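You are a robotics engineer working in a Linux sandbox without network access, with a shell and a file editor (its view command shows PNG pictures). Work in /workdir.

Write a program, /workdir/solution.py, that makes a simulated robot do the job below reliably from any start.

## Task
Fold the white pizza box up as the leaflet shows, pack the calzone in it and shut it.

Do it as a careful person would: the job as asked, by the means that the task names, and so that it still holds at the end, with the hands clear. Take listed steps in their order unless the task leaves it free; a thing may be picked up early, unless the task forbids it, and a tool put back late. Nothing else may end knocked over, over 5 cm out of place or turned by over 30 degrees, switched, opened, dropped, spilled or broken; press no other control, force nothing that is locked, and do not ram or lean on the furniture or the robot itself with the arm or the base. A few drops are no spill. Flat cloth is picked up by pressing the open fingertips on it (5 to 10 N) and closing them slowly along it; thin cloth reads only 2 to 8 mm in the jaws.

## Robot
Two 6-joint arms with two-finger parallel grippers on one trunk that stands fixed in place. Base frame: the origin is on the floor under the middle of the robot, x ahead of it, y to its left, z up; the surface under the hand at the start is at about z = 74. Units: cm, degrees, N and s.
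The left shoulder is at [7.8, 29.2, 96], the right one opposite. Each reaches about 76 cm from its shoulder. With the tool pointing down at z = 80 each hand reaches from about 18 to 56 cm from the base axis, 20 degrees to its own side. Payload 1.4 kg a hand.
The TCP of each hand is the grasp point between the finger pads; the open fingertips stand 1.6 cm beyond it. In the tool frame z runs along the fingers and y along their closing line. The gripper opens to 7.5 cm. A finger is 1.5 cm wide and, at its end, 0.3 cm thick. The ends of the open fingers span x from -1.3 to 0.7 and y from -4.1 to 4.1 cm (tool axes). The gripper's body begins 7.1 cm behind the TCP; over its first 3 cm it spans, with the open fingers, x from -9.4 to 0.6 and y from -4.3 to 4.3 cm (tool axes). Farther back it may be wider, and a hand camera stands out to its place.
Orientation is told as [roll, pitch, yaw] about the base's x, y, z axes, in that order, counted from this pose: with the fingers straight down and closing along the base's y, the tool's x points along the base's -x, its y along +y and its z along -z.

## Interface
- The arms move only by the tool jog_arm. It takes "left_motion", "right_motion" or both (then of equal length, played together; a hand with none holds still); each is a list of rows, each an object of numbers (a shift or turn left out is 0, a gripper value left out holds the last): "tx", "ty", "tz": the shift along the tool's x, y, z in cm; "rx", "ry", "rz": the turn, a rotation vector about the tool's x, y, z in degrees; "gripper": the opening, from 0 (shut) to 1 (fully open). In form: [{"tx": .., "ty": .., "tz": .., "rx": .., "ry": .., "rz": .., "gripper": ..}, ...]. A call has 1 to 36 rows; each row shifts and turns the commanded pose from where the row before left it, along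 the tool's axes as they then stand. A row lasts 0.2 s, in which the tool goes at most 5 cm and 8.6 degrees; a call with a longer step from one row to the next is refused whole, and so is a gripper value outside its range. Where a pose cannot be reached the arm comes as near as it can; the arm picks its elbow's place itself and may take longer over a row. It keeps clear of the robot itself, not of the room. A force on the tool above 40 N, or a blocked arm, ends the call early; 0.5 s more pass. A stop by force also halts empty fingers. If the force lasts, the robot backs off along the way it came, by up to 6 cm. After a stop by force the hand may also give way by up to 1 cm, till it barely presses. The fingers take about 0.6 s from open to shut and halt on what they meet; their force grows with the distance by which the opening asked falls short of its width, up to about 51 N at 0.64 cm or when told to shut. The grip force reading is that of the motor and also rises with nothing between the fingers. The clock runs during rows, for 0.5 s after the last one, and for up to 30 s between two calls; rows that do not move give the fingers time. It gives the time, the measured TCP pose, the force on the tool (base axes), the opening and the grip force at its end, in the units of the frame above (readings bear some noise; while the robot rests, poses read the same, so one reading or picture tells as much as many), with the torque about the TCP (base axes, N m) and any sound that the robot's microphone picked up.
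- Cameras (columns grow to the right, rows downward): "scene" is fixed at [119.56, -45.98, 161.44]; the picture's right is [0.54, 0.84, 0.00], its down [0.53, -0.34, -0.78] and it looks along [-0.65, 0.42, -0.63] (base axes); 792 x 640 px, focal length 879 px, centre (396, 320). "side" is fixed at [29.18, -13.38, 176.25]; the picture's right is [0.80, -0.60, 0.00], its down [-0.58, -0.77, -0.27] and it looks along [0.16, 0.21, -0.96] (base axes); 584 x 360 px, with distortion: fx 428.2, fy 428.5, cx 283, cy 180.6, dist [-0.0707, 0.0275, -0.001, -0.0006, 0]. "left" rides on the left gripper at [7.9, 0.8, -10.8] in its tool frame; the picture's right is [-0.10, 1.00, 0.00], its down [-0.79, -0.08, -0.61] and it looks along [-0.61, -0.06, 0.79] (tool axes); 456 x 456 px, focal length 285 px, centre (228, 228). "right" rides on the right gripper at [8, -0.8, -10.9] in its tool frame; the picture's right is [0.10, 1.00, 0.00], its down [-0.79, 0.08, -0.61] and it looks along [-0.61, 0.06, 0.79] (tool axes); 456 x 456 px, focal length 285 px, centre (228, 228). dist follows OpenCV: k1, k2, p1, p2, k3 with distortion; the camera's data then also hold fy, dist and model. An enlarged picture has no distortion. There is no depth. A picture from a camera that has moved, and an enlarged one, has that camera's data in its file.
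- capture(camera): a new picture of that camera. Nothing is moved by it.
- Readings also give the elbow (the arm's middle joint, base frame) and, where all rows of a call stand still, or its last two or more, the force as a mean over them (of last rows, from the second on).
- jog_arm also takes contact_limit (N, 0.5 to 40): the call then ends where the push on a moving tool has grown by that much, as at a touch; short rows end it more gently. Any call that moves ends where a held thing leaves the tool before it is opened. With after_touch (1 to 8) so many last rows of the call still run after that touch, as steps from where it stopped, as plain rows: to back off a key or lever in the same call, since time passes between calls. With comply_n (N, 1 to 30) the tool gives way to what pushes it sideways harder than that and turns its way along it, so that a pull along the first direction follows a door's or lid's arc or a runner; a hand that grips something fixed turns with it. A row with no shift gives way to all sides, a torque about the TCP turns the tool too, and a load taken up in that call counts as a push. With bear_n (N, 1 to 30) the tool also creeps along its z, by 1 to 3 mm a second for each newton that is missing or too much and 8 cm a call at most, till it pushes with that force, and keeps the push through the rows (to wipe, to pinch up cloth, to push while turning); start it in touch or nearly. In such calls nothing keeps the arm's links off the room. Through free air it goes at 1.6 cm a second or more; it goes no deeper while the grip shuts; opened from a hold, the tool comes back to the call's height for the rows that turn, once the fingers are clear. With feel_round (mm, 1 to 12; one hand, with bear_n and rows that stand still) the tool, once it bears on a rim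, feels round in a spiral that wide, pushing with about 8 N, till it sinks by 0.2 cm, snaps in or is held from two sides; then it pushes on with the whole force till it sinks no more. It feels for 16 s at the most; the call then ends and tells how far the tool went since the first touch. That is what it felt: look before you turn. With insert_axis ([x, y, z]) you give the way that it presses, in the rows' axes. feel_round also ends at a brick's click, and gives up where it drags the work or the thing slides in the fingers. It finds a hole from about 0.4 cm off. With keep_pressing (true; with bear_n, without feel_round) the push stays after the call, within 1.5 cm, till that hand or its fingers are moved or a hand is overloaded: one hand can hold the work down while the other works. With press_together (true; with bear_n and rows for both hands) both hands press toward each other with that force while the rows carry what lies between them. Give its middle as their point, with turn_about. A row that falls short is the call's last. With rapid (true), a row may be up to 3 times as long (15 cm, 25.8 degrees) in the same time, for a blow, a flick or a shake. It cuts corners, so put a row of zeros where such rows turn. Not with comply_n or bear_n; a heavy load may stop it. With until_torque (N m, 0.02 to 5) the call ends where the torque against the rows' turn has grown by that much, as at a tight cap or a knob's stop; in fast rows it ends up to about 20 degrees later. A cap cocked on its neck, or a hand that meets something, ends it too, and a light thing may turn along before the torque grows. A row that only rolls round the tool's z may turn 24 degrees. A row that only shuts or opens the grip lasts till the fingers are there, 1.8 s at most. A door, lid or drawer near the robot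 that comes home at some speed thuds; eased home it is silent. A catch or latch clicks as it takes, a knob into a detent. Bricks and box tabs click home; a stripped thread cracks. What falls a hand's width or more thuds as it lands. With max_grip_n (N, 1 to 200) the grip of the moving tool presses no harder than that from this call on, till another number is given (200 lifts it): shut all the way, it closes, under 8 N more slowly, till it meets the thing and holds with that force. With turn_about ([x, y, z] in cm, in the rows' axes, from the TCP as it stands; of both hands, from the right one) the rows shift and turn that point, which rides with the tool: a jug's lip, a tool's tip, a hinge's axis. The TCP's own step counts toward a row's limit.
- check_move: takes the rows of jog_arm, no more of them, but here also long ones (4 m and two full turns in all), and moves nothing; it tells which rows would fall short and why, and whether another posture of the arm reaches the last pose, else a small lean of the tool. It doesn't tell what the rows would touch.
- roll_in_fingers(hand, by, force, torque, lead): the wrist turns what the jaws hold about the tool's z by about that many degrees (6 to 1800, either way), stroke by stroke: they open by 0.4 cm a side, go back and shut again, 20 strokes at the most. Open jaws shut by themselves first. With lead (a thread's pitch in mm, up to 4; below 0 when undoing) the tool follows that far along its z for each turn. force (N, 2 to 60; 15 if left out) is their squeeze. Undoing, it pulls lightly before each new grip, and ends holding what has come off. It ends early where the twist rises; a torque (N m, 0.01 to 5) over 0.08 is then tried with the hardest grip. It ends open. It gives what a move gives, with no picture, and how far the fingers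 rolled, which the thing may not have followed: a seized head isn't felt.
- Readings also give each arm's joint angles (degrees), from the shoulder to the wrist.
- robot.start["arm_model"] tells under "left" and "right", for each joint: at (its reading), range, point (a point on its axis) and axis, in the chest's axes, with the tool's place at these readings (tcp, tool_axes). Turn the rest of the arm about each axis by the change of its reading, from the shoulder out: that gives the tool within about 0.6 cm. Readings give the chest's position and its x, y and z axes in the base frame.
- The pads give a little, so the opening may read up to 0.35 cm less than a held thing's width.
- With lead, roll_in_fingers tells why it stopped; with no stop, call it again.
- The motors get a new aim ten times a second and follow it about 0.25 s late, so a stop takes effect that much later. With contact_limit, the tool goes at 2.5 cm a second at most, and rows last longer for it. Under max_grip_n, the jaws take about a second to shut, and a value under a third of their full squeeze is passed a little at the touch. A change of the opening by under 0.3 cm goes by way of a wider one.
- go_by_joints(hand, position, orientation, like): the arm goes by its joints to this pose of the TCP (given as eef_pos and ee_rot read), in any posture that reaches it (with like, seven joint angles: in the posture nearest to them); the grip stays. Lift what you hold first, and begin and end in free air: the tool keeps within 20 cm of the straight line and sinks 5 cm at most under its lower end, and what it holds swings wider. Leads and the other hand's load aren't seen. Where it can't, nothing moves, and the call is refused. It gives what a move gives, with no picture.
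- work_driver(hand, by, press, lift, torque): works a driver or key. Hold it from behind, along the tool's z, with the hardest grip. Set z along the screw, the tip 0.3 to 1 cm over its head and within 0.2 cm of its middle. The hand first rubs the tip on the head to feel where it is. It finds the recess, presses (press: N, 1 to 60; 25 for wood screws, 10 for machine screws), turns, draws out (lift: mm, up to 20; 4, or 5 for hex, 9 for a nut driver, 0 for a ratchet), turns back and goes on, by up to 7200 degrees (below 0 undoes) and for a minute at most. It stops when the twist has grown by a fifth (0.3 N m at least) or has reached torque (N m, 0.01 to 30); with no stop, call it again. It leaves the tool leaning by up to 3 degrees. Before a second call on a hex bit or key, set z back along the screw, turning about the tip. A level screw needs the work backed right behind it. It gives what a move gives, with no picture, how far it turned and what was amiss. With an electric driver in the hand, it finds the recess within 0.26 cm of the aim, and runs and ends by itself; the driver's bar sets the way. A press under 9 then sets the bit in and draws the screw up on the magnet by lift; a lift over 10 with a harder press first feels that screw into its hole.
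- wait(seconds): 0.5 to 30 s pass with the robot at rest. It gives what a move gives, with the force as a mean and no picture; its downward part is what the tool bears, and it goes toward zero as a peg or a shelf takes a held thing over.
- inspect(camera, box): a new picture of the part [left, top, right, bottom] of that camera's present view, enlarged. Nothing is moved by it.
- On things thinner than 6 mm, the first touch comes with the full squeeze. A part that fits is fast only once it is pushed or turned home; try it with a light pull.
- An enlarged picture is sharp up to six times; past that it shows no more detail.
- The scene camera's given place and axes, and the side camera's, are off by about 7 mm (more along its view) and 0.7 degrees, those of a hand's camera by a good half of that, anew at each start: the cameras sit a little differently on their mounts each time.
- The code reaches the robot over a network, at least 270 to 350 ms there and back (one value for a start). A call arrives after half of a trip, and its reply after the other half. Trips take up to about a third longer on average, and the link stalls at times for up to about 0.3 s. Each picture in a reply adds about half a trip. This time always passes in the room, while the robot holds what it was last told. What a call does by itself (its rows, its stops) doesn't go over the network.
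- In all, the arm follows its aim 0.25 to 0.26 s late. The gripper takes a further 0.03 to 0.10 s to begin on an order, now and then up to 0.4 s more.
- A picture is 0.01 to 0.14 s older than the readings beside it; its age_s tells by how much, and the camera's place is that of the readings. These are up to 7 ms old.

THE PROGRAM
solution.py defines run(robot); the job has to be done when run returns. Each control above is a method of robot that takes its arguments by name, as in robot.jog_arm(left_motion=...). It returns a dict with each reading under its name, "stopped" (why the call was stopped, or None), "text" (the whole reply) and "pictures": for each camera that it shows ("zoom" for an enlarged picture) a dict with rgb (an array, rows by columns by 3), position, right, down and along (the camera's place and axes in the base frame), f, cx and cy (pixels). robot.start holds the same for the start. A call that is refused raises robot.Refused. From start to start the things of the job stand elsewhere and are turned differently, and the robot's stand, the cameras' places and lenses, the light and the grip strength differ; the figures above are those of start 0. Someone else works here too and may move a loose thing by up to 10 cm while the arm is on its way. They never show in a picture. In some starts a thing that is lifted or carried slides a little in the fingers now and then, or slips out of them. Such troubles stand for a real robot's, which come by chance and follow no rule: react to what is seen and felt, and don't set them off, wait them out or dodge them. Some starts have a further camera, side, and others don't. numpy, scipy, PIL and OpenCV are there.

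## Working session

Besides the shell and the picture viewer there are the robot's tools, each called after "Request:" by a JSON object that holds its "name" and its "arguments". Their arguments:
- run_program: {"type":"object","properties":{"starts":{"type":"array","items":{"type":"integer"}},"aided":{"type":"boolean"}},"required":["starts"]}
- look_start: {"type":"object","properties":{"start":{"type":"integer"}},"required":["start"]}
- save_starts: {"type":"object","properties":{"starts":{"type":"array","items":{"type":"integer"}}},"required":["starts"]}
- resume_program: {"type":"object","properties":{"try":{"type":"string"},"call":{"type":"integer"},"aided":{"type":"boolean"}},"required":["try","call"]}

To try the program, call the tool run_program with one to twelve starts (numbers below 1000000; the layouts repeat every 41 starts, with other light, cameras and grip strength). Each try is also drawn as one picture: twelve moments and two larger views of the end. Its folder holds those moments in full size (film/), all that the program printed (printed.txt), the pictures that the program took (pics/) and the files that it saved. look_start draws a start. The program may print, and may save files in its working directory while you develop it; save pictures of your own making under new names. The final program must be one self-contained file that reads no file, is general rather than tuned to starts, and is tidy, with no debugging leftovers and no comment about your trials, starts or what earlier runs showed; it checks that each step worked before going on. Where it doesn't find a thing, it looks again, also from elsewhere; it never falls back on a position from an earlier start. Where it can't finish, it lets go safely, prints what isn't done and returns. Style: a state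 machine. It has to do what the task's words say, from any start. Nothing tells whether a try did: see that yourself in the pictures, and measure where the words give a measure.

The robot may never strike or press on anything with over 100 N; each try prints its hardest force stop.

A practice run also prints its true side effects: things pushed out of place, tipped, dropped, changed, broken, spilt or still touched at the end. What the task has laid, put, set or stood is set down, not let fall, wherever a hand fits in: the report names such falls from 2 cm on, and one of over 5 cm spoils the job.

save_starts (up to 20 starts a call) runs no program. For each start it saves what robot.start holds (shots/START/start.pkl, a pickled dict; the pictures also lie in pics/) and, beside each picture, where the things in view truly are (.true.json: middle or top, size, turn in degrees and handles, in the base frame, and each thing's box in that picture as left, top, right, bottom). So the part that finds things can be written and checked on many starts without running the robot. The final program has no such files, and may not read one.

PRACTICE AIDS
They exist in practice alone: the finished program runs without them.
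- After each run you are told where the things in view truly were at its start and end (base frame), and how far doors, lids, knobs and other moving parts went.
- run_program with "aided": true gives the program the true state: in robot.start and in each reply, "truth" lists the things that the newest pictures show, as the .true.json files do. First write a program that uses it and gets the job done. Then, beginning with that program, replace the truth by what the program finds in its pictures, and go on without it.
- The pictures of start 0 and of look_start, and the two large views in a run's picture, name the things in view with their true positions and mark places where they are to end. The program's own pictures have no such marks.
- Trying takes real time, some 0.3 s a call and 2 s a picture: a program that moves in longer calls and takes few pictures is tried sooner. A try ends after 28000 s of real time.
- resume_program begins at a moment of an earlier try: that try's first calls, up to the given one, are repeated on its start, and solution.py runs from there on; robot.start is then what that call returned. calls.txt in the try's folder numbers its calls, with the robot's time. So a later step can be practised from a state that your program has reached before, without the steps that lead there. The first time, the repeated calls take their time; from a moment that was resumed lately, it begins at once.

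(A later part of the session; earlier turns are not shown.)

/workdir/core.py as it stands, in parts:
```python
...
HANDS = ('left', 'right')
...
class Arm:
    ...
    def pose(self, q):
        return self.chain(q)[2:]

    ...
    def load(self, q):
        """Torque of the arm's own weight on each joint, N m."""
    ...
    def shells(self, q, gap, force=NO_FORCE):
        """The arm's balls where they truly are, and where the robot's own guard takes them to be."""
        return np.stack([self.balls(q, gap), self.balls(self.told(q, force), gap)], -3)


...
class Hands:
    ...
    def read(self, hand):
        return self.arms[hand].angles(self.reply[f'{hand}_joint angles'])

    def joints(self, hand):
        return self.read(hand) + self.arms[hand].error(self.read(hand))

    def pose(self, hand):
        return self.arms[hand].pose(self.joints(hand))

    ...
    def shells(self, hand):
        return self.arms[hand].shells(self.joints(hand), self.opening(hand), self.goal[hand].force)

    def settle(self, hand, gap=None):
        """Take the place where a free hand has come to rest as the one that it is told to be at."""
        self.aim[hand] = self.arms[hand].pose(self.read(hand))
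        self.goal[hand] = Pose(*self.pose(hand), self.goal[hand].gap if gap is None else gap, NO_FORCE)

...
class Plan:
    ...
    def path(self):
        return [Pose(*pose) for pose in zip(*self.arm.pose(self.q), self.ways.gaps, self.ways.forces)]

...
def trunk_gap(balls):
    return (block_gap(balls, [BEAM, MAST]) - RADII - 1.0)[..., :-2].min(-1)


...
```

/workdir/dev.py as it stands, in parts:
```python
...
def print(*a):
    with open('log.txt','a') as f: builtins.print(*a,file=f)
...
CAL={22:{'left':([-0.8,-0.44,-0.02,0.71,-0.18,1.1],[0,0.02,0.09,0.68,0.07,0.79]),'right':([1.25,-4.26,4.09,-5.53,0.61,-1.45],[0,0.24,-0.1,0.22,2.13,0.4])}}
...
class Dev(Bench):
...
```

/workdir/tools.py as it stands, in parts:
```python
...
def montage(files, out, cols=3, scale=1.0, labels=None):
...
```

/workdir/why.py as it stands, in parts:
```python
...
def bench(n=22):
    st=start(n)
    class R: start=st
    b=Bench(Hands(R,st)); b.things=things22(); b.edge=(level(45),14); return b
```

```bash
cd /workdir && cat src/g_folds.py dev.py
```

```text
# ---------------------------------------------------------------- strokes on the card

def ray(out, fold, degrees):
    """The way that a panel points from its crease when it is folded so far."""
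    degrees = np.asarray(degrees, float)[..., None]
    return out * cos(degrees) + fold * sin(degrees)


def pinch_ways(box, name, places=(0, -3, 3)):
    """One fingertip presses on the card while the other pinches a flat panel's edge up, which breaks its crease."""
    hinge, out, _ = box.crease(name)
    along = np.cross(out, Z)
    rolls = np.array([-3, -3, -3, -3, 0, 15, 30, 45, 45, 45, 0])
    rises = np.array([HOVER, 2, 0, 0, 0, 0, 0, 0, 0.5, 2.5, HOVER])
    forces = -Z * np.array([0, 0, 0, 18, 18, 18, 18, 18, 0, 0, 0])[:, None]
    tips, axes, cost = [], [], []
    for place, tilt, flip in itertools.product(places, range(-40, 41, 10), (1, -1)):
        upright = tool(leaning(along, tilt), out * flip)
        middle = hinge + along * place + out * (width(name) + 0.6 - JAWS / 2) + Z * 0.75 * abs(sin(tilt))
        inner = middle - out * JAWS / 2 + Z * CARD / 2
        rolled = turn(along, np.maximum(rolls, 0) * (rises < HOVER))
        tips.append(inner + apply(rolled, middle - inner) + Z * rises[:, None] + out * np.r_[[0] * 9, 1, 2][:, None])
        axes.append(turn(along, rolls) @ upright)
        cost.append((tilt / 25) ** 2 + (place / 5) ** 2)
    return Ways(np.array(tips), np.array(axes), np.full(len(rolls), JAWS), forces, np.array(cost))


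def sweep_ways(box, name, top, push, places=(0, -3, 3)):
    """Shut fingers take the raised edge of a panel up on their flank, and then over its crease with their tip."""
    hinge, out, _ = box.crease(name)
    edge, begin = width(name), box.angles[name]
    axes = attitudes((15, 25, 35, 45, 55))
    wedge = overhang(axes, -out)
    axes, wedge = axes[wedge > 0], wedge[wedge > 0]
    angles = np.r_[[begin] * 4, np.arange(begin, top - 8, 13), top]
    rays, normals = ray(out, Z, angles), ray(out, Z, angles + 90)
    flank = np.maximum(angles, 90 - wedge[:, None])
    facing = ray(out, Z, flank + 90)
    lap = np.clip(edge * sin(begin) - 0.45 - bulge(axes, -Z), 0.3, 1.2)[:, None] + 0 * angles
    tips = hinge + rays * edge - ray(out, Z, flank) * lap[..., None] - normals * CARD / 2
    tips = tips - facing * bulge(axes[:, None], facing)[..., None]
    tips[:, :4] += out * np.array([1.8, 1.8, 1.3, 0.3])[:, None] + Z * np.array([HOVER - 1, 2, 0, 0])[:, None]
    forces = normals * np.interp(angles, (begin, begin + 20), (1, push))[:, None]
    forces = (forces - rays * np.interp(angles, (35, 80), (2.0, 0))[:, None]) * (np.arange(len(angles)) > 3)[:, None]
    tips = tips + (np.cross(out, Z) * np.array(places)[:, None])[:, None, None]
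    cost = ((wedge - 10) / 15) ** 2 + (lean_of(axes) / 45) ** 2 + (np.array(places)[:, None] / 5) ** 2
    return Ways(tips.reshape(-1, len(forces), 3), np.tile(axes, (len(places), 1, 1))[:, None], np.zeros(len(forces)),
                forces, cost.ravel())


def ear_ways(box, name, top=158, push=2.0):
    """A fingertip takes an ear round low down, where its push does not tip the side wall over."""
    hinge, out, fold = box.crease(name)
    up = np.cross(out, fold) * np.sign(np.cross(out, fold)[2])
    angles = np.r_[[min(box.angles[name], 60)] * 3, np.linspace(min(box.angles[name], 60), top, 11), top, top]
    backs = np.r_[2.2, 2.2, 1.6, [0] * 11, 1.5, 2.5]
    normals, rays = ray(out, fold, angles + 90), ray(out, fold, angles)
    contact = hinge + rays * 4.4 + up * 1.5
    contact[:, 2] = TABLE + np.maximum(contact[:, 2] - TABLE - 0.3, 1.2) + np.r_[HOVER, 2.5, [0] * 12, 0.5, HOVER - 1]
    base = attitudes((0, 15, 30, 45), 8, 12)[:, None]
    wanted = np.interp(angles, (60, 100, 130), (-18, -12, 0))
    tilt = np.zeros((len(base), len(angles)))
    spindles = np.cross(-up, normals)
    for _ in range(4):
        axes = Rotation.from_rotvec(np.radians(tilt)[..., None].reshape(-1, 1) * np.tile(spindles, (len(base), 1)))
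        axes = axes.as_matrix().reshape(tilt.shape + (3, 3)) @ base
        tilt = np.maximum(tilt + wanted - overhang(axes, normals), 0)
    behind = CARD / 2 + backs + bulge(axes, normals) + 3.8 * np.tan(np.radians(np.maximum(-overhang(axes, normals), 0)))
    tips = contact - normals * behind[..., None] + Z * bulge(axes, -Z)[..., None]
    forces = normals * push * (backs == 0)[:, None]
    cost = (lean_of(axes).max(1) / 40) ** 2 + (tilt.max(1) / 40) ** 2
    cost += (np.minimum(overhang(axes, normals), 0) ** 2).mean(1) / 12 ** 2
    return Ways(tips, axes, np.zeros(len(angles)), forces, cost)


def seat_ways(box, name):
    """The jaws take an ear and push it down to the base, which draws its side wall upright."""
    side = PANELS[name].parent
    stops = [box.folded({side: angle}) for angle in [box.angles[side]] * 3 + [91] * 4]
    spot = PANELS[name].hinge + PANELS[side].out * 3.3 + PANELS[name].out * 4.0
    tips = np.array([shift + axes @ spot for axes, shift in (stop.frame(name) for stop in stops)])
    tips += Z * np.array([HOVER - 2.5, 0, 0, 0, 0, 0, HOVER - 2.5])[:, None]
    across = box.frame(name)[0][:, 2]
    choices = list(itertools.product(range(-40, 41, 10), (-15, 0, 15), (1, -1)))
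    axes = np.array([tool(-Z, across * flip) @ turn(Y, tilt) @ turn(X, lean) for tilt, lean, flip in choices])
    cost = np.array([(tilt / 30) ** 2 + (lean / 12) ** 2 for tilt, lean, _ in choices])
    return Ways(np.tile(tips, (len(axes), 1, 1)), axes[:, None], np.array([3, 3, 0, 0, 0, 2.5, 2.5]),
                -Z * np.array([0, 0, 0, 7, 0, 0, 0])[:, None], cost)


def inner_edge(box, wall, top, inner):
    """The middle of the inner wall's edge, with the three front creases folded so far."""
    axes, shift = box.folded({'front wall': wall, 'wall top': top, 'inner wall': inner}).frame('inner wall')
    return shift + axes @ [0, -20.37, -CARD / 2]


def bend_of(box):
    return box.angles['wall top'] + box.angles['inner wall']


def raise_ways(box, places=(0, -3, 3)):
    """Shut fingers wedge in deep under the inner wall and lift the front wall by it.

    Then they push on close to the wall top, so that its crease is the one that gives.
    """
    wall, top, inner = (box.angles[name] for name in carried_by('front wall'))
    stages = [(wall, top, inner)] * 4 + [(wall, top + 5, max(inner + 5, 39 - top))]
    stages += [(angle, top + 10, max(inner + 10, np.interp(angle, (0, 22), (34, 50)) - top))
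               for angle in (6, 13, 22, 35, 50, 65, 80, 92) if angle > wall + 3]
    lifted = len(stages)
    stages += [(92, angle, stages[-1][2]) for angle in np.linspace(stages[-1][1], 102 - stages[-1][2], 5)[1:]]
    walls, slopes = np.array(stages)[:, 0], np.sum(stages, 1)
    axes = attitudes((15, 25, 35, 45, 55))
    wedge = overhang(axes, box.v)
    axes, wedge = axes[wedge > 8], wedge[wedge > 8]
    flank = np.maximum(slopes, 90 - wedge[:, None])
    facing = ray(-box.v, Z, flank + 90)
    edges = np.array([inner_edge(box, *stage) for stage in stages])
    lap = (edges[:, 2] - TABLE - 0.5 - bulge(axes, -Z)[:, None]) / sin(np.minimum(flank, 90))
    tips = edges - ray(-box.v, Z, flank) * np.minimum(lap, 4.0)[..., None]
    tips -= facing * bulge(axes[:, None], facing)[..., None]
    tips[:, :4] += -box.v * np.array([1.8, 1.8, 1.3, 0.3])[:, None] + Z * np.array([HOVER, 2, 0, 0])[:, None]
    forces = ray(-box.v, Z, walls + 110) * np.interp(walls, (0, 13), (2, 4.5))[:, None]
    forces[:5], forces[lifted:] = 0, ray(-box.v, Z, slopes[lifted:] + 80) * np.array([10, 13, 14, 14])[:, None]
    tips = tips + (box.u * np.array(places)[:, None])[:, None, None]
    cost = ((wedge - 22) / 15) ** 2 + (lean_of(axes) / 45) ** 2 + (np.array(places)[:, None] / 5) ** 2
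    return Ways(tips.reshape(-1, len(forces), 3), np.tile(axes, (len(places), 1, 1))[:, None], np.zeros(len(forces)),
                forces, cost.ravel())


def roll_ways(box):
    """One finger rolls the inner wall over the ears and down, while the other backs the front wall."""
    flank = max(box.angles['front wall'] + bend_of(box), 80)
    touch = inner_edge(box, *(box.angles[name] for name in carried_by('front wall'))) - ray(-box.v, Z, flank) * 2.3
    clear = touch - ray(-box.v, Z, flank + 90) * 1.8
    # The leading fingertip's v and height, the lean of the tool, and the push inward and downward.
    vs, heights, leans, inward, downward = np.array([
        (-9.0, 7.8, 30, 1.5, 0), (-7.2, 7.5, 30, 2, 1), (-5.9, 6.8, 30, 3, 3), (-5.7, 5.8, 30, 3, 6),
        (-5.7, 4.7, 26, 3, 6), (-6.0, 3.7, 19, 3, 6), (-6.6, 2.8, 11, 3, 6), (-7.3, 2.1, 4, 3, 7),
        (-7.9, 1.7, 0, 3, 8), (-8.3, 1.5, 0, 3, 9)]).T
    leads = np.concatenate([[clear + Z * 5, clear + Z * 2, clear, touch], box.at(0, vs, heights)])
    leans = np.r_[[leans[0]] * 4, leans]
    gaps = np.r_[[4.1] * 6, (vs[2:] + 9.4) / cos(leans[6:])]
    closing = ray(box.v, Z, leans)
    tips = leads - closing * gaps[:, None] / 2
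    forces = np.concatenate([np.zeros((4, 3)), box.v * inward[:, None] - Z * downward[:, None]])
    upright = tool(leaning(box.v, leans), closing)
    choices = list(itertools.product(range(-40, 41, 10), (0, 180)))
    axes = np.array([upright @ turn(Y, tilt) @ turn(Z, flip) for tilt, flip in choices])
    tilts = np.array(choices)[:, 0]
    return Ways(tips + 0.75 * np.abs(sin(tilts))[:, None, None] * Z, axes, gaps, forces, (tilts / 25) ** 2)


def spots_on(box, us, vs, best, more=()):
    us, vs = np.array(list(itertools.product(us, vs)) + list(more)).T
    return pin_ways(box.at(us, vs, CARD), (np.hypot(us - best[0], vs - best[1]) / 8) ** 2)


def pinch(box, name):
    hinge, out, _ = box.crease(name)
    return Stroke(box, pinch_ways(box, name), None, carried_by(name), (), hinge + out * np.array([[-2], [width(name) + 1]]))


def side_sweep(box, side):
    name, s = f'{side} side', SIDES[side]
    return Stroke(box, sweep_ways(box, name, 152, 5), spots_on(box, [s, -s, -3 * s], [-5, 0, 5], (-2 * s, 0)),
                  carried_by(name), (), box.at(np.array([-5, 5]), 0))


def ear_sweep(box, side, end):
    s, e = SIDES[side], ENDS[end]
    pins = spots_on(box, [-4.5, 0, 4.5], [-5 * e, 0, 4 * e], (0, 0), [(-4 * s, 12 * e), (-4, -12 * e), (4, -12 * e)])
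    return Stroke(box, ear_ways(box, f'{side} {end} ear'), pins, carried_by(f'{side} side'), (), box.at(np.array([-5, 5]), 0))


def front_stroke(box, ways):
    touched = carried_by('front wall') + ['left front ear', 'right front ear']
    swept = box.folded({'front wall': 90}).blocks(set(PANELS) - {'front wall'})
    return Stroke(box, ways(box), spots_on(box, [-4, 0, 4], [1, 3, 5], (0, 2)), touched, swept,
                  box.at(np.array([-5, 5]), 0))


def seat(box, side):
    return Stroke(box, seat_ways(box, f'{side} front ear'), None, carried_by(f'{side} side'), (), box.at(np.array([-5, 5]), -8))


def lid_sweep(box, name, top):
    out = PANELS[name].out
    middle = PANELS[name].hinge - out * 9.5
    spots = [(middle + out * a + np.cross(out, Z) * b)[:2] for a in (-3, 0, 1.5) for b in (-4, 0, 4)]
    pins = spots_on(box, [], [], middle[:2], spots)
    return Stroke(box, sweep_ways(box, name, top, 5), pins, [name], (), box.at(*np.array([middle, PANELS[name].hinge]).T))
import builtins, pickle, time
from core import *
import core, tools
np.set_printoptions(suppress=True,precision=2,linewidth=200)
def print(*a):
    with open('log.txt','a') as f: builtins.print(*a,file=f)
core.print=print
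CAL={22:{'left':([-0.8,-0.44,-0.02,0.71,-0.18,1.1],[0,0.02,0.09,0.68,0.07,0.79]),'right':([1.25,-4.26,4.09,-5.53,0.61,-1.45],[0,0.24,-0.1,0.22,2.13,0.4])}}
def start(n): return pickle.load(open(f'/workdir/shots/{n}/start.pkl','rb'))
def things22():
    return leaflet_blocks((52,40),-45)+board_blocks((62.6,-18),-135)
class Spy:
    def __init__(s,robot): s.r=robot; s.start=robot.start; s.Refused=robot.Refused; s.truth={}; s.n=0; s.take(robot.start)
    def take(s,r):
        for t in r.get('truth') or []: s.truth[t['name'].replace('white pizza box ','').replace('white pizza ','')]=t
    def __getattr__(s,k):
        def f(**a):
            r=getattr(s.r,k)(**a); s.n+=1; s.take(r)
            extra=[l[:200] for l in r['text'].split('\n') if l and not l.startswith(('time','left_','right_','chest','stops so far')) and 'joints allow' not in l]
            if extra and k in('jog_arm','wait'): print('  !!',s.n,extra)
            return r
        return f
def short(k): return ''.join(w[0] for w in k.split())
class Dev(Bench):
    def __init__(s,robot,n=22,base=0):
        s.spy=Spy(robot); s.spy.n=base; s.st=start(n); super().__init__(Hands(s.spy,s.st))
        for h in HANDS:
            s.arms[h].offsets=s.arms[h].signs*CAL[n][h][0]; s.arms[h].sag=np.array(CAL[n][h][1]); s.hands.settle(h)
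        s.things=things22(); s.edge=(level(45),14); s.look()
    def look(s,tag='',cam='scene',hand=None,brief=False):
        for c in cam.split(): s.hands.note(s.spy.capture(camera=c))
        t=s.spy.truth; b=t['box']; yaw=b['yaw']
        if 'front wall' in t and 'back wall' in t and abs(b['tilt'])<3:
            y=bearing(np.array(t['back wall']['pivot'])-t['front wall']['pivot'])-90
            if abs(wrap(y-yaw))<1: yaw=y
        s.box=Box(b['centre'],yaw,{k:v['now'] for k,v in t.items() if 'now' in v})
        x=''; old=getattr(s,'shown',{}); s.shown=dict(s.box.angles)
        if brief:
            g=s.hands.goal[hand]; print(f'#{s.spy.n}',tag,'tip',((s.hands.pose(hand)[0]-s.box.middle)@s.box.axes).round(1),'lag',((g.tip-s.hands.pose(hand)[0])@s.box.axes).round(1),' '.join(f'{short(k)}={v:.0f}' for k,v in s.box.angles.items() if abs(v-old.get(k,0))>.7),f"tilt{b['tilt']}"*(b['tilt']>1)); return
        if hand:
            g=s.hands.goal[hand]; f=lambda v,n=1:'('+' '.join(f'{x:.{n}f}' for x in v)+')'; B=s.box
            x=f"{hand[0]} tip{f((s.hands.pose(hand)[0]-B.middle)@B.axes)} goal{f((g.tip-B.middle)@B.axes)} F{f(np.array(s.hands.reply[hand+'_contact_force'])@B.axes,0)} g{s.hands.opening(hand)}"
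        print(f"#{s.spy.n} t{s.hands.reply['time']:.0f} {tag} {x} box({b['centre'][0]},{b['centre'][1]},{yaw:.1f},{b['tilt']})",' '.join(f'{short(k)}={v:.0f}' for k,v in s.box.angles.items() if abs(v)>1))
    def tell(s,p):
        a=p.path[len(p.path)//2].axes; print(f'   {p.hand} cost {p.cost:.1f} z',a[:,2]@s.box.axes,'x',a[:,0]@s.box.axes,'pin',s.pin and ((s.pin.path[-1].tip-s.box.middle)@s.box.axes,s.pin.path[0].axes[:,2]@s.box.axes))
    def zoom(s,P,size,cam='scene'):
        c=s.st['pictures'][cam]; uv=tools.project(c,np.array(P)); w=size*c['f']/np.dot(np.array(P)-c['position'],c['along'])/2; H,W=c['rgb'].shape[:2]
        s.spy.inspect(camera=cam,box=[int(max(0,uv[0]-w)),int(max(0,uv[1]-w*H/W)),int(min(W,uv[0]+w)),int(min(H,uv[1]+w*H/W))])
    def arr(s,f,**k):
        for _ in range(3):
            t=time.process_time()
            if not s.arrange(f,**k): return
            print('  slid to',s.box.middle,s.box.yaw,round(time.process_time()-t)); s.look('slid')
            if all(np.isfinite(s.choose(k)[0]) for k in f(s.box)): return
    def tracing(s,cam=True):
        def f(poses,lags,extra):
            for (h,l),p in zip(lags.items(),poses):
                s.look('F'+str(((p.force+extra[h])@s.box.axes).round(1)),h,h,True)
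        s.hands.trace=f
    def pinch(s,name):
        p=s.begin(pinch(s.box,name)); H=s.hands; h=p.hand; P=p.path
        H.move(h,P[1:2]); H.settle(h)
        H.move(h,[P[2],P[3],P[3]],1.0); H.move(h,[P[3]._replace(gap=0)]*5+[q._replace(gap=0) for q in P[4:8]],1.5,max_grip_n=14); s.look('rolled',h,h)
        ease=P[7]._replace(force=P[7].force*.3)
        H.move(h,[ease]*5+P[8:],2.5,max_grip_n=200); H.settle(h); s.look('pinched '+name)
    def sweep(s,stroke,holds=()):
        p=s.begin(stroke); s.tell(p); H=s.hands; h=p.hand; P=p.path
        H.move(h,P[1:2]); H.settle(h); H.move(h,P[2:5],1.0); H.track({h:P[5:]}); s.look('top',h,h)
        for t in holds: H.wait(t)
        if holds: s.look('held',h,h)
        back=[q._replace(force=NO_FORCE,tip=q.tip-unit(q.force)*.3) for q in P[:6:-1]]
        H.move(h,back+[P[0]],1.8); H.settle(h); s.look('swept')
    def ear(s,stroke,hold=0):
        p=s.begin(stroke); s.tell(p); H=s.hands; h=p.hand; P=p.path
        H.move(h,P[1:2]); H.settle(h)
        H.move(h,P[2:4],1.0); H.track({h:P[4:14]},4); s.look('top',h,h)
        if hold: H.wait(hold)
        H.move(h,P[14:],1.5); H.settle(h); s.look('folded')
```

```bash
cd /workdir && cat solution.py s36.py why.py && ./lg | tail -40 && ls runs | tail -5 && ls runs/060_start22 && tail -20 runs/060_start22/calls.txt
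```

```text
import sys; sys.path.insert(0,'/workdir')
from dev import *
def run(robot):
    b=Dev(robot,base=488); H=b.hands
    try:
        for name,top in (('right lid wing',155),('lid flap',168),('left lid wing',155)):
            for k in range(4):
                if b.box.angles[name]>20: break
                if k==0: b.arr(lambda box:[pinch(box,name),lid_sweep(box.folded({name:28}),name,top)])
                b.pinch(name)
            b.arr(lambda box:[lid_sweep(box,name,top)])
            b.sweep(lid_sweep(b.box,name,top),(15,))
        b.unpin(); b.look('WINGS'); b.zoom(b.box.at(0,12,3),70)
    except Trouble as e: print('TROUBLE',e)
import sys; sys.path.insert(0,'/workdir')
from dev import *
def run(robot):
    b=Dev(robot); H=b.hands
    try:
        def crack(name):
            b.arr(lambda box:[pinch(box,name)])
            for k in range(4):
                b.pinch(name); A=b.box.angles
                if sum(A[n] for n in ([name] if name!='inner wall' else carried_by('front wall')))>20: break
        crack('inner wall')
        for side in SIDES:
            crack(side+' side'); b.arr(lambda box:[side_sweep(box,side)]); b.sweep(side_sweep(b.box,side),(25,))
        b.unpin(); b.look('WALLS')
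        todo=[(s,e) for e in ENDS for s in SIDES]
        while todo:
            todo.sort(key=lambda k:b.choose(ear_sweep(b.box,*k))[0]); k=todo.pop(0); print(k)
            b.arr(lambda box:[ear_sweep(box,*k)]); b.ear(ear_sweep(b.box,*k),15)
        b.unpin(); b.look('EARS'); b.zoom(b.box.at(0,0,3),40)
        b.arr(lambda box:[front_roll(box)])
        b.look('before roll')
        p=b.begin(front_roll(b.box)); b.tell(p); h=p.hand; P=p.path; b.look('at start'); b.tracing()
        H.move(h,P[1:2]); H.settle(h); H.move(h,P[2:5],1.0); H.track({h:P[5:]},max_grip_n=25); b.zoom(b.box.at(0,-8,3),30)
        H.move(h,[H.goal[h]._replace(gap=0)]*5,max_grip_n=40); b.look('squeezed',h,h)
        H.move(h,[P[-1]._replace(gap=3,force=NO_FORCE)]*3+[P[-1]._replace(gap=3,force=NO_FORCE,tip=P[-1].tip+Z*8)]); H.settle(h); b.look('done'); b.zoom(b.box.at(0,-8,3),30)
        b.unpin()
    except Trouble as e: print('TROUBLE',e)
from dev import *
from builtins import print
def why(b,k):
    card=k.box.blocks(k.touched); out=[]
    for h in HANDS:
        arm=b.arms[h]; w=k.ways; axes=np.broadcast_to(w.axes,w.tips.shape+(3,))
        q,room=arm.solve(w.tips,axes); r=room.min(1); j=np.abs(np.diff(q,axis=1)).max((1,2))<60; best=np.argmax(r)
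        m=np.argmin(room[best]); lim=np.minimum(q[best,m]-arm.limits[:,0],arm.limits[:,1]-q[best,m])
        P=feasible(arm,w,b.things,card,k.swept)
        s=f'{h[0]}: ik {((r>3)&j).sum()}/{len(r)} best {r.max():.0f}@{m} j{lim.argmin()+1}:{lim.min():.0f} clear {len(P)}'
        g=(r>3)&j
        if g.any() and not P:
            B=arm.balls(q[g],w.gaps); f=lambda t,c,sw:clearance(B,t,c,sw).min(1).max()
            s+=f' [none {f([],[],()):.1f} things {f(b.things,[],()):.1f} card {f([],card,()):.1f} swept {f([],[],k.swept):.1f}]'
        if k.pins is not None: s+=f' pins {len(feasible(arm,k.pins,b.things,k.box.blocks(),most=120))}'
        out.append(s)
    print('  ',' | '.join(out),'=> %.1f'%b.choose(k)[0])
def bench(n=22):
    st=start(n)
    class R: start=st
    b=Bench(Hands(R,st)); b.things=things22(); b.edge=(level(45),14); return b
/workdir/runs/060_start22
#489 t1014   box(36.7,4.8,40.4,0)  rlw=33
  !! 491 ['right hand out of reach, approached as far as the arm can: row 23 (row 23: the arm would meet the other arm; short by 1.7 cm and 5.0 degrees)', 'the right forearm leant on something, up to 4 N']
TROUBLE the right hand was stopped: out of reach
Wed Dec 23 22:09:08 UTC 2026
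056_start22
057_start22
058_start22
059_start22
060_start22
calls.txt
film
film.png
log.txt
pics
printed.txt
solution.py
472 969.0 s capture
473 970.8 s jog_arm
474 971.2 s capture
475 976.2 s jog_arm
476 977.6 s jog_arm
477 980.3 s jog_arm
478 989.0 s jog_arm
479 989.3 s capture
480 993.8 s jog_arm
481 994.1 s capture
482 995.6 s jog_arm
483 997.0 s jog_arm
484 999.7 s jog_arm
485 1008.4 s jog_arm
486 1008.7 s capture
487 1013.2 s jog_arm
488 1013.5 s capture
489 1014.0 s capture
490 1017.3 s jog_arm
491 1022.7 s jog_arm
```

```bash
cd /workdir && cat tools.py vis.py a2.py lay.py
```

```text
import json, pickle, numpy as np, cv2, glob, os
from PIL import Image
def montage(files, out, cols=3, scale=1.0, labels=None):
    ims=[cv2.imread(f) if isinstance(f,str) else f for f in files]
    ims=[cv2.resize(i,None,fx=scale,fy=scale,interpolation=cv2.INTER_AREA if scale<1 else cv2.INTER_CUBIC) for i in ims]
    h=max(i.shape[0] for i in ims); w=max(i.shape[1] for i in ims)
    rows=(len(ims)+cols-1)//cols
    M=np.zeros((rows*h,cols*w,3),np.uint8)
    for k,i in enumerate(ims):
        r,c=divmod(k,cols); M[r*h:r*h+i.shape[0],c*w:c*w+i.shape[1]]=i
        if labels: cv2.putText(M,str(labels[k]),(c*w+4,r*h+18),0,0.6,(0,255,255),2)
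    cv2.imwrite(out,M)
def truth(s):
    d={}
    for f in glob.glob(f'shots/{s}/pics/*.true.json'):
        for t in json.load(open(f))['things']: d[t['name']]=t
    return d
def project(cam,P):
    P=np.asarray(P,float)-np.asarray(cam['position'])
    x=P@np.asarray(cam['right']);y=P@np.asarray(cam['down']);z=P@np.asarray(cam['along'])
    z=np.where(z<1e-3,1e-3,z)
    x=x/z;y=y/z
    if cam.get('dist') is not None:
        k1,k2,p1,p2,k3=cam['dist'];r2=np.minimum(x*x+y*y,4)
        k=1+k1*r2+k2*r2*r2+k3*r2**3
        x,y=x*k+2*p1*x*y+p2*(r2+2*x*x),y*k+p1*(r2+2*y*y)+2*p2*x*y
    return np.stack([cam['f']*x+cam['cx'],cam.get('fy',cam['f'])*y+cam['cy']],-1)
def topview(cam,z=74.2,x0=-10,x1=100,y0=-50,y1=70,s=5):
    xs=x1-np.arange(int((x1-x0)*s))/s; ys=y1-np.arange(int((y1-y0)*s))/s
    X,Y=np.meshgrid(xs,ys,indexing='ij')
    uv=project(cam,np.stack([X,Y,np.full_like(X,z)],-1)).astype(np.float32)
    return cv2.remap(cam['rgb'][...,::-1].copy(),uv[...,0]-.5,uv[...,1]-.5,cv2.INTER_LINEAR)
def loadpic(f):
    c=json.load(open(f[:-4]+'.json')); c['rgb']=cv2.imread(f)[...,::-1].copy(); return c
def boxview(cam,B,u0=-17,u1=17,v0=-24,v1=18,s=30,z=0.3,grid=True):
    us=u0+(np.arange(int((u1-u0)*s))+.5)/s; vs=v1-(np.arange(int((v1-v0)*s))+.5)/s
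    V,U=np.meshgrid(vs,us,indexing='ij')
    P=B.c+np.stack([U,V,np.full_like(U,z)],-1)@B.R.T
    uv=project(cam,P).astype(np.float32)
    im=cv2.remap(cam['rgb'][...,::-1].copy(),uv[...,0]-.5,uv[...,1]-.5,cv2.INTER_CUBIC)
    if grid:
        for u in range(int(u0)+1,int(u1)):
            for v in range(int(v0)+1,int(v1)):
                cv2.circle(im,(int((u-u0)*s),int((v1-v)*s)),2 if u%5==0 and v%5==0 else 1,(255,0,0),-1)
    return im
import numpy as np, cv2
from scipy.spatial.transform import Rotation as Rot
from tools import project
HALF=[(0,-20.37),(3.0,-20.37),(3.25,-20.7),(6.3,-20.7),(6.55,-20.37),(8.13,-20.37),(8.42,-14.6),(8.82,-14.6),None,
      (9.05,-14.85),(12.85,-14.85),(13.83,-12.85),(13.83,-8.9),(13.98,-8.9),(13.98,8.9),(13.83,8.9),(13.83,12.7),(12.85,14.7),(9.0,14.7),None,
      (9.03,15.15),(10.07,15.83),(11.03,16.94),(11.9,18.4),(12.74,19.95),(12.74,29.4),(8.3,31.2),(8.3,31.85),(7.7,31.85),(6.56,36.25),(0,36.25)]
def outline(step=0.4):
    P=[];N=[]
    for a,b in zip(HALF,HALF[1:]):
        if a is None or b is None: continue
        a,b=np.array(a,float),np.array(b,float); L=np.linalg.norm(b-a)
        if L<0.9: continue
        n=int(L/step); t=(b-a)/L
        for s in (np.arange(n)+.5)/n*(L-.4)+.2:
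            for m in (1,-1):
                p=a+t*s; P.append([p[0]*m,p[1],0.3]); N.append([t[1]*m,-t[0],0])
    return np.array(P),np.array(N)
OP,ON=outline()
def camR(c): return np.stack([c['right'],c['down'],c['along']],1)
def withpose(c,p,R): return {**c,'position':p,'right':R[:,0],'down':R[:,1],'along':R[:,2]}
def feature(rgb,sig=0.7):
    im=cv2.GaussianBlur(rgb.astype(np.float32),(0,0),sig)
    return im
def sample(im,uv):
    uv=uv.astype(np.float32)
    return cv2.remap(im,uv[...,0]-.5,uv[...,1]-.5,cv2.INTER_LINEAR,borderMode=cv2.BORDER_REPLICATE)
def grip_mask(rgb):
    im=cv2.GaussianBlur(rgb.astype(np.float32),(0,0),1.5)
    ref=np.median(im[-60:-10,170:290].reshape(-1,3),0)
    lg=np.log(im+4)-np.log(ref+4)
    m=(np.abs(lg[...,2]-lg[...,0])<0.17)&(lg[...,1]<0.45)|(lg[...,1]<-0.4)
    m=cv2.morphologyEx(m.astype(np.uint8),cv2.MORPH_OPEN,np.ones((5,5)))
    n,l=cv2.connectedComponents(m)
    m=np.isin(l,np.unique(l[-30:,150:300])[np.unique(l[-30:,150:300])>0])
    m[:170]=0
    return cv2.dilate(m.astype(np.uint8),np.ones((9,9)))>0
def search(im,c,P,N,rng,mask=None):
    uv=project(c,P); T=np.cross(N,[0,0,1.]); t=project(c,P+T*.05)-uv; n=np.stack([t[:,1],-t[:,0]],1)
    n/=np.linalg.norm(n,axis=1,keepdims=True)+1e-9; n*=np.sign(np.sum(n*(project(c,P+N*.05)-uv),1))[:,None]
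    s=np.arange(-rng-2,rng+2.01,.5); Q=uv[:,None]+s[None,:,None]*n[:,None]
    H,W=im.shape[:2]
    ok=(uv[:,0]>3)&(uv[:,0]<W-3)&(uv[:,1]>3)&(uv[:,1]<H-3)&((P-c['position'])@c['along']>3)
    b=sample(im[...,2].copy(),Q)
    g=(b[:,:-4]-b[:,4:]); rel=g/(b[:,:-4]+b[:,4:]+10); s=s[2:-2]
    if mask is not None: g=g*(sample(mask.astype(np.float32),Q)[:,2:-2]<.1)
    k=np.argmax((g*np.exp(-.5*(s/(rng*1.2))**2))[:,1:-1],1)+1; i=np.arange(len(k))
    a,m,d=g[i,k-1],g[i,k],g[i,k+1]
    off=s[k]+.5*np.clip(.5*(a-d)/np.minimum(a-2*m+d,-1e-6),-1,1)
    ok&=(rel[i,k]>0.07)&(m>=a)&(m>=d)&(a>0)&(d>0)
    return uv+n*off[:,None],n,ok
def fitcam(c,B,mask=None,dbg=None):
    im=feature(c['rgb']); P=B.c+OP@B.R.T; N=ON@B.R.T
    p,R=np.array(c['position'],float),camR(c)
    lb=np.log(cv2.GaussianBlur(im[...,2],(0,0),2)+8); gx,gy=cv2.Sobel(lb,cv2.CV_32F,1,0),cv2.Sobel(lb,cv2.CV_32F,0,1)
    mag=np.hypot(gx,gy)+0.3; gx/=mag; gy/=mag
    if mask is not None: gx[mask]=0; gy[mask]=0
    best=(-1e9,); H,W=lb.shape; M=44
    gx,gy=[cv2.copyMakeBorder(g,M*2,M*2,M*2,M*2,cv2.BORDER_CONSTANT,value=0) for g in (gx,gy)]
    for roll in (-6,-4,-2,0,2,4,6):
        Rr=R@Rot.from_rotvec([0,0,np.radians(roll)]).as_matrix(); cc=withpose(c,p,Rr)
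        uv=project(cc,P); t=project(cc,P+np.cross(N,[0,0,1.])*.05)-uv; n=np.stack([t[:,1],-t[:,0]],1); n/=np.linalg.norm(n,axis=1,keepdims=True)+1e-9
        n*=np.sign(np.sum(n*(project(cc,P+N*.05)-uv),1))[:,None]
        ok=(uv[:,0]>-M+1)&(uv[:,0]<W+M-1)&(uv[:,1]>-M+1)&(uv[:,1]<H+M-1)
        S=np.zeros((2*M+1,2*M+1),np.float32)
        for (x,y),(a,b) in zip(uv[ok].astype(int)+M,n[ok]):
            S-=gx[y:y+2*M+1,x:x+2*M+1]*a+gy[y:y+2*M+1,x:x+2*M+1]*b
        y,x=np.unravel_index(S.argmax(),S.shape)
        if S.max()>best[0]: best=(S.max(),Rr@Rot.from_rotvec(np.array([y-M,-(x-M),0])/c['f']*.85).as_matrix())
    R=best[1]; p0=p.copy()
    for rng in (14,10,7,5,3,2,2):
        q,n,ok=search(im,withpose(c,p,R),P,N,rng,mask)
        for it in range(3):
            f=lambda x:np.sum((project(withpose(c,p+x[:3],R@Rot.from_rotvec(x[3:]).as_matrix()),P[ok])-q[ok])*n[ok],1)
            r=f(np.zeros(6)); J=np.stack([(f(e*1e-4)-r)/1e-4 for e in np.eye(6)],1)
            w=1/(1+(r/(rng*.25))**2)
            A=J.T@(J*w[:,None]); g=J.T@(w*r); pr=rng**2*.5
            A[:3,:3]+=np.eye(3)*pr; g[:3]+=(p-p0)*pr; A[3:,3:]+=np.eye(3)
            x=-np.linalg.solve(A,g); p=p+x[:3]; R=R@Rot.from_rotvec(x[3:]).as_matrix()
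    inl=np.abs(r)<1
    if dbg is not None:
        v=c['rgb'][...,::-1].copy()
        if mask is not None: v[mask]//=2
        for a in project(c,P): cv2.circle(v,tuple(a.astype(int).clip(-9999,9999).tolist()),1,(255,0,0),-1)
        for a,o in zip(q[ok],inl): cv2.circle(v,tuple(a.astype(int).tolist()),1,(0,255,0) if o else (0,0,255),-1)
        dbg.append(v)
    return p,R,inl.sum(),np.sqrt(np.mean(r[inl]**2)),A,(np.flatnonzero(ok)[inl],q[ok][inl],n[ok][inl])
from tools import *; from lib import *; from vis import *; from kin import *
from scipy.optimize import least_squares
st,out=pickle.load(open('fit22.pkl','rb'))
B=Box([38.5,2.6],47.7); P=B.c+OP@B.R.T
for h in ('left','right'):
    K=Kin(st,h); D=[o for o in out if o[0]==h]
    qs=[np.array(o[2][h+'_joint angles'])[J6] for o in D]
    print('fk err',np.abs([K.fk(q)[0]-o[2][h+'_eef_pos'] for q,o in zip(qs,D)]).max(0))
    G=[K.grav(q) for q in qs]
    dirs=[np.sign(q-p) for q,p in zip(qs,[K.q0]+qs)]
    def cam(x,k,mode):
        o=D[k]; q=qs[k]; dq=x[:6].copy()
        if mode>=1: dq=dq+x[12:18]*G[k]
        if mode>=2: dq=dq+x[18:24]*np.tanh(G[k]/.05)
        if mode>=3: dq=dq+x[24:30]*dirs[k]
        if mode>=4: dq=dq+x[30:36]*(q-[40,40,90,50,90,0])/100
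        p0,R0,_,_=K.fk(q); p1,R1,_,_=K.fk(q+dq)
        pc=R0.T@(o[1]['position']-p0)+x[6:9]; Rc=R0.T@camR(o[1])@Rot.from_rotvec(np.radians(x[9:12])).as_matrix()
        return p1+R1@pc,R1@Rc
    for mode in range(5):
        def f(x):
            r=[]
            for k,o in enumerate(D):
                p,R=cam(x,k,mode); L=np.linalg.cholesky(o[6]).T
                r+=list(L@np.r_[p-o[3],Rot.from_matrix(o[4].T@R).as_rotvec()]/np.sqrt(o[5]))
            return np.r_[r,x[:6]*.02,x[6:9]*.5,x[9:12]*.5,x[12:]*.3]
        s=least_squares(f,np.zeros(36)); x=s.x
        e=[]
        for k,o in enumerate(D):
            p,R=cam(x,k,mode); t=camR(o[1]).T@(np.array(o[2][h+'_eef_pos'])-o[1]['position']); e.append(np.r_[p+R@t-o[3]-o[4]@t,rotvec(R@o[4].T)])
        print(h,mode,'px',np.sqrt(np.sum(s.fun[:-36]**2)/len(D)).round(2),'tip/rot rms',np.std(e,0)); print('  ',x[:12+6*mode])
from tools import *; from core import *
import sys
ims=[]; S=eval(sys.argv[1])
for s in S:
    st=pickle.load(open(f'shots/{s}/start.pkl','rb')); t=truth(s)
    x0,x1,y0,y1,k=5,85,-40,60,3.1
    im=topview(st['pictures']['scene'],74.2,x0,x1,y0,y1,k)
    px=lambda p:(int((y1-p[1])*k),int((x1-p[0])*k))
    for y in (30,-30): cv2.circle(im,px((6,y)),int(48*k),(0,255,0),1); cv2.circle(im,px((6,y)),3,(0,255,0),-1)
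    cv2.line(im,px((16.5,43)),px((16.5,-43)),(255,0,0),1)
    b=t['white pizza box']; B=Box(b['centre'],b['yaw'])
    for n in PANELS: cv2.polylines(im,[np.array([px(p) for p in B.outline(n)])],True,(0,0,255),1)
    ims.append(im)
montage(ims,'v/m.png',5,1,list(S))
```

```bash
cd /workdir && ls runs/060_start22/film runs/060_start22/pics | tail -30; cat runs/060_start22/printed.txt | tail -20
```

```text
runs/060_start22/film:
00_1013s.png
01_1013s.png
02_1014s.png
03_1014s.png
04_1014s.png
05_1014s.png
06_1014s.png
07_1014s.png
08_1014s.png
09_1014s.png
10_1023s.png
11_1023s.png

runs/060_start22/pics:
552_scene.json
552_scene.png
553_scene.json
553_scene.png
```

View /workdir/runs/060_start22/film.png

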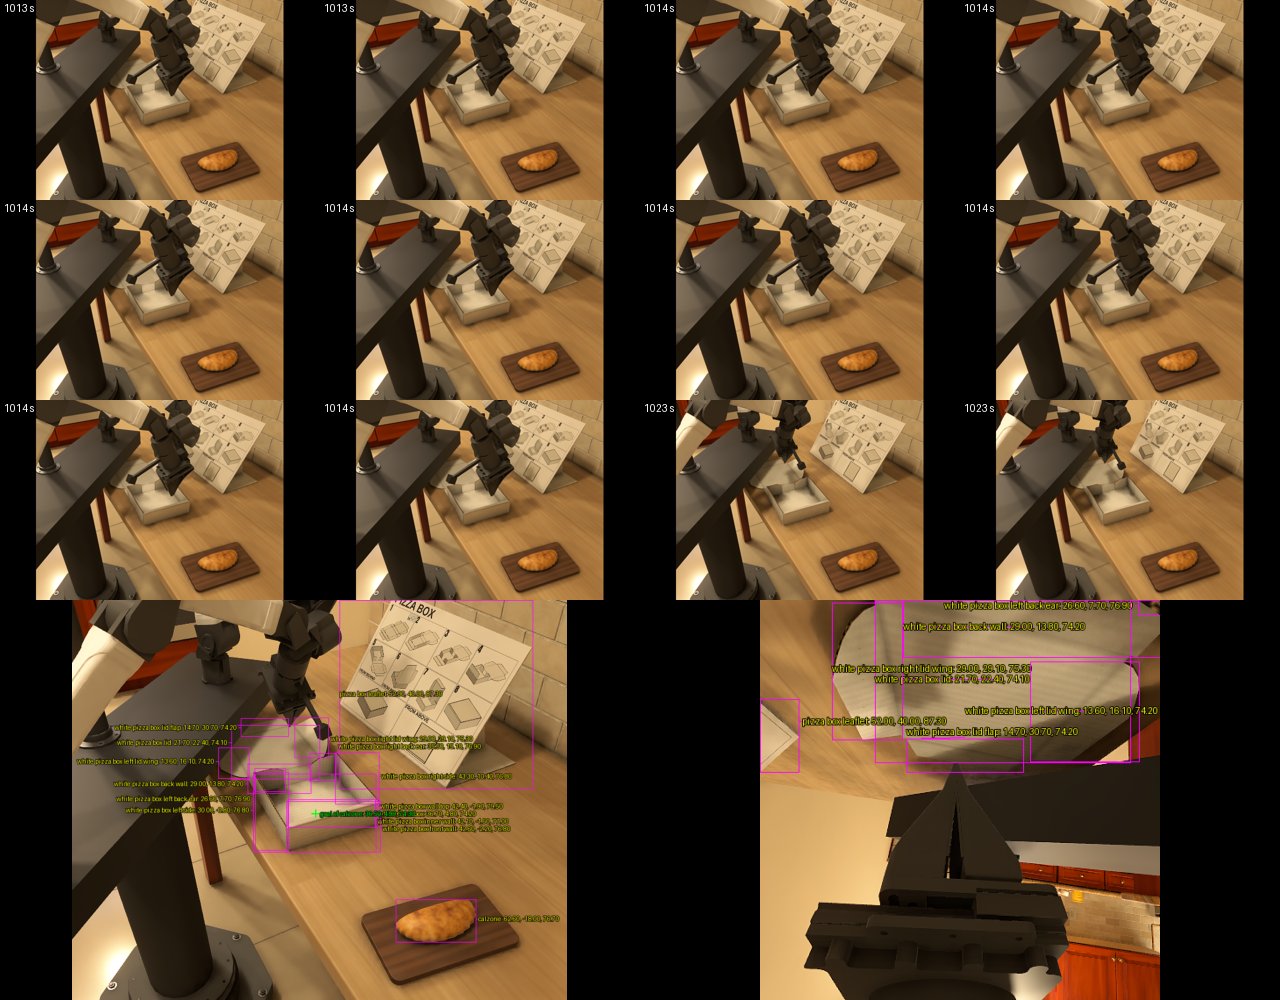

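```bash
cd /workdir && cat > solution.py <<'E'
import sys; sys.path.insert(0,'/workdir')
from dev import *
def run(robot):
    b=Dev(robot,base=491); H=b.hands
    for h in HANDS: print(h,H.read(h),H.joints(h),H.pose(h)[0])
    pickle.dump({k:v for k,v in H.reply.items() if k!='pictures'},open('r.pkl','wb'))
    for c in ('side','left'): b.spy.capture(camera=c)
E
```

```text
(no output)
```

Request:
{"name": "resume_program", "arguments": {"try": "060_start22", "call": 491, "aided": true}}

```text
start 22: the program ran to its end; ended at 1025 s after 3 calls; force stops 0; side effects: none; picture: runs/061_start22/film.png
truly, at the start (base frame, cm): white pizza box middle [38.5, 2.6, 74.1], turned 48.0 degrees; calzone middle [62.6, -18.0, 76.7], turned -144.0 degrees; white pizza box inside top [38.4, 2.7, 74.3], turned 48.0 degrees; white pizza box back wall middle [29.8, 10.5, 74.1], turned to -0.0 degrees (shut 90.0, open 0.0); white pizza box right back ear middle [37.4, 18.9, 74.1], turned to 0.0 degrees (shut 90.0, open 0.0); white pizza box lid middle [21.4, 18.1, 74.1], turned to 0.0 degrees (shut 90.0, open 0.0); white pizza box right lid wing middle [28.1, 26.0, 74.1], turned to 0.0 degrees (shut 90.0, open 0.0); white pizza box left back ear middle [22.2, 2.1, 74.1], turned to 0.0 degrees (shut 90.0, open 0.0); white pizza box right side middle [46.1, 11.0, 74.1], turned to 0.0 degrees (shut 90.0, open 0.0); white pizza box left lid wing middle [14.2, 10.7, 74.1], turned to 0.0 degrees (shut 90.0, open 0.0); white pizza box left side middle [30.9, -5.8, 74.1], turned to 0.0 degrees (shut 90.0, open 0.0); white pizza box left front ear middle [39.6, -13.7, 74.1], turned to -0.0 degrees (shut 90.0, open 0.0); white pizza box lid flap middle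 [13.4, 25.4, 74.1], turned to 0.0 degrees (shut 90.0, open 0.0); white pizza box front wall middle [47.3, -5.4, 74.1], turned to -0.0 degrees (shut 90.0, open 0.0); white pizza box right front ear middle [54.8, 3.1, 74.1], turned to -0.0 degrees (shut 90.0, open 0.0); white pizza box wall top middle [49.5, -7.4, 74.1], turned to -0.0 degrees (shut 90.0, open 0.0)
truly, at the end (base frame, cm): white pizza box middle [36.7, 4.8, 74.2], turned 40.0 degrees; calzone middle [62.6, -18.0, 76.7], turned -144.0 degrees; white pizza box inside top [36.5, 4.9, 74.3], turned 40.0 degrees; white pizza box back wall middle [29.0, 13.8, 74.2], turned to -0.0 degrees (shut 90.0, open 0.0); white pizza box right back ear middle [35.5, 15.1, 76.9], turned to 95.3 degrees (shut 90.0, open 0.0); white pizza box left back ear middle [26.6, 7.7, 76.9], turned to 91.4 degrees (shut 90.0, open 0.0); white pizza box lid middle [21.7, 22.4, 74.1], turned to 0.0 degrees (shut 90.0, open 0.0); white pizza box right lid wing middle [29.0, 29.1, 75.3], turned to 32.7 degrees (shut 90.0, open 0.0); white pizza box left lid wing middle [13.6, 16.1, 74.2], turned to 0.5 degrees (shut 90.0, open 0.0); white pizza box right side middle [43.3, 10.4, 76.8], turned to 89.0 degrees (shut 90.0, open 0.0); white pizza box left side middle [30.0, -0.8, 76.8], turned to 89.0 degrees (shut 90.0, open 0.0); white pizza box lid flap middle [14.7, 30.7, 74.2], turned to 0.3 degrees (shut 90.0, open 0.0); white pizza box wall top middle [42.4, -1.9, 79.5], turned to 78.9 degrees (shut 90.0, open 0.0); white pizza box inner wall middle [42.1, -1.6, 77.0], turned to 100.1 degrees (shut 90.0, open 0.0); white pizza box right front ear middle [46.8, 1.8, 76.9], turned to 89.6 degrees (shut 90.0, open 0.0); white pizza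 box front wall middle [42.6, -2.2, 76.8], turned to 89.6 degrees (shut 90.0, open 0.0)
truly, parts that move: white pizza box back wall turns from 90 (shut) to 0 (open) degrees: -0 at the start, -0 to -0 on the way, -0 at the end; white pizza box right back ear turns from 90 (shut) to 0 (open) degrees: 0 at the start, 0 to 95.3 on the way, 95.3 at the end; white pizza box lid turns from 90 (shut) to 0 (open) degrees: 0 at the start, 0 to 0 on the way, 0 at the end; white pizza box right lid wing turns from 90 (shut) to 0 (open) degrees: 0 at the start, 0 to 32.7 on the way, 32.7 at the end; white pizza box left back ear turns from 90 (shut) to 0 (open) degrees: 0 at the start, 0 to 91.4 on the way, 91.4 at the end; white pizza box right side turns from 90 (shut) to 0 (open) degrees: 0 at the start, 0 to 89 on the way, 89 at the end; white pizza box left lid wing turns from 90 (shut) to 0 (open) degrees: 0 at the start, 0 to 0.5 on the way, 0.5 at the end; white pizza box left side turns from 90 (shut) to 0 (open) degrees: 0 at the start, 0 to 89 on the way, 89 at the end
```

```bash
cd /workdir && ./lg && cat > o.py <<'E'
from why import *
b=bench(); r=pickle.load(open('r.pkl','rb')); H=b.hands; H.reply=r
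for h in HANDS: b.arms[h].offsets=b.arms[h].signs*CAL[22][h][0]; b.arms[h].sag=np.array(CAL[22][h][1]); H.settle(h)
L,R=H.shells('left'),H.shells('right')
for k in (0,1):
    d=np.linalg.norm(L[k][:,None]-R[k],axis=-1)-RADII[:,None]-RADII; i,j=np.unravel_index(d.argmin(),d.shape); print(d.min(),i-ON_HAND,j-ON_HAND,L[k][i],R[k][j])
print(L[0][ON_HAND:]); print(R[0][ON_HAND:]); print(r['left_elbow'],r['right_elbow'],b.arms['left'].limits,b.arms['left'].bend,b.arms['left'].shoulder,b.arms['left'].upper,b.arms['left'].fore)
print(trunk_gap(R))
E
python3 o.py; python3 -c "
from tools import *
montage(sorted(glob.glob('runs/061_start22/pics/*.png'))[-3:],'v/m.png',3,1)"
```

```text
/workdir/runs/061_start22
#492 t1023   box(36.7,4.8,40.4,0)  rlw=33
left [-12.5 -10.8 104.2  70.7  89.5   1.4] [-11.7  -11.16 104.65  71.68  89.68   0.3 ] [ 29.54  25.26 100.47]
right [ 57.5  52.1  61.1  55.4  54.2 -70.2] [ 58.75  50.6   64.67  49.93  55.27 -71.65] [27.08 18.16 83.42]
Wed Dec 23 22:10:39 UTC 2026Traceback (most recent call last):
  File "/workdir/o.py", line 2, in <module>
    b=bench(); r=pickle.load(open('r.pkl','rb')); H=b.hands; H.reply=r
                             ~~~~^^^^^^^^^^^^^^
FileNotFoundError: [Errno 2] No such file or directory: 'r.pkl'
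```

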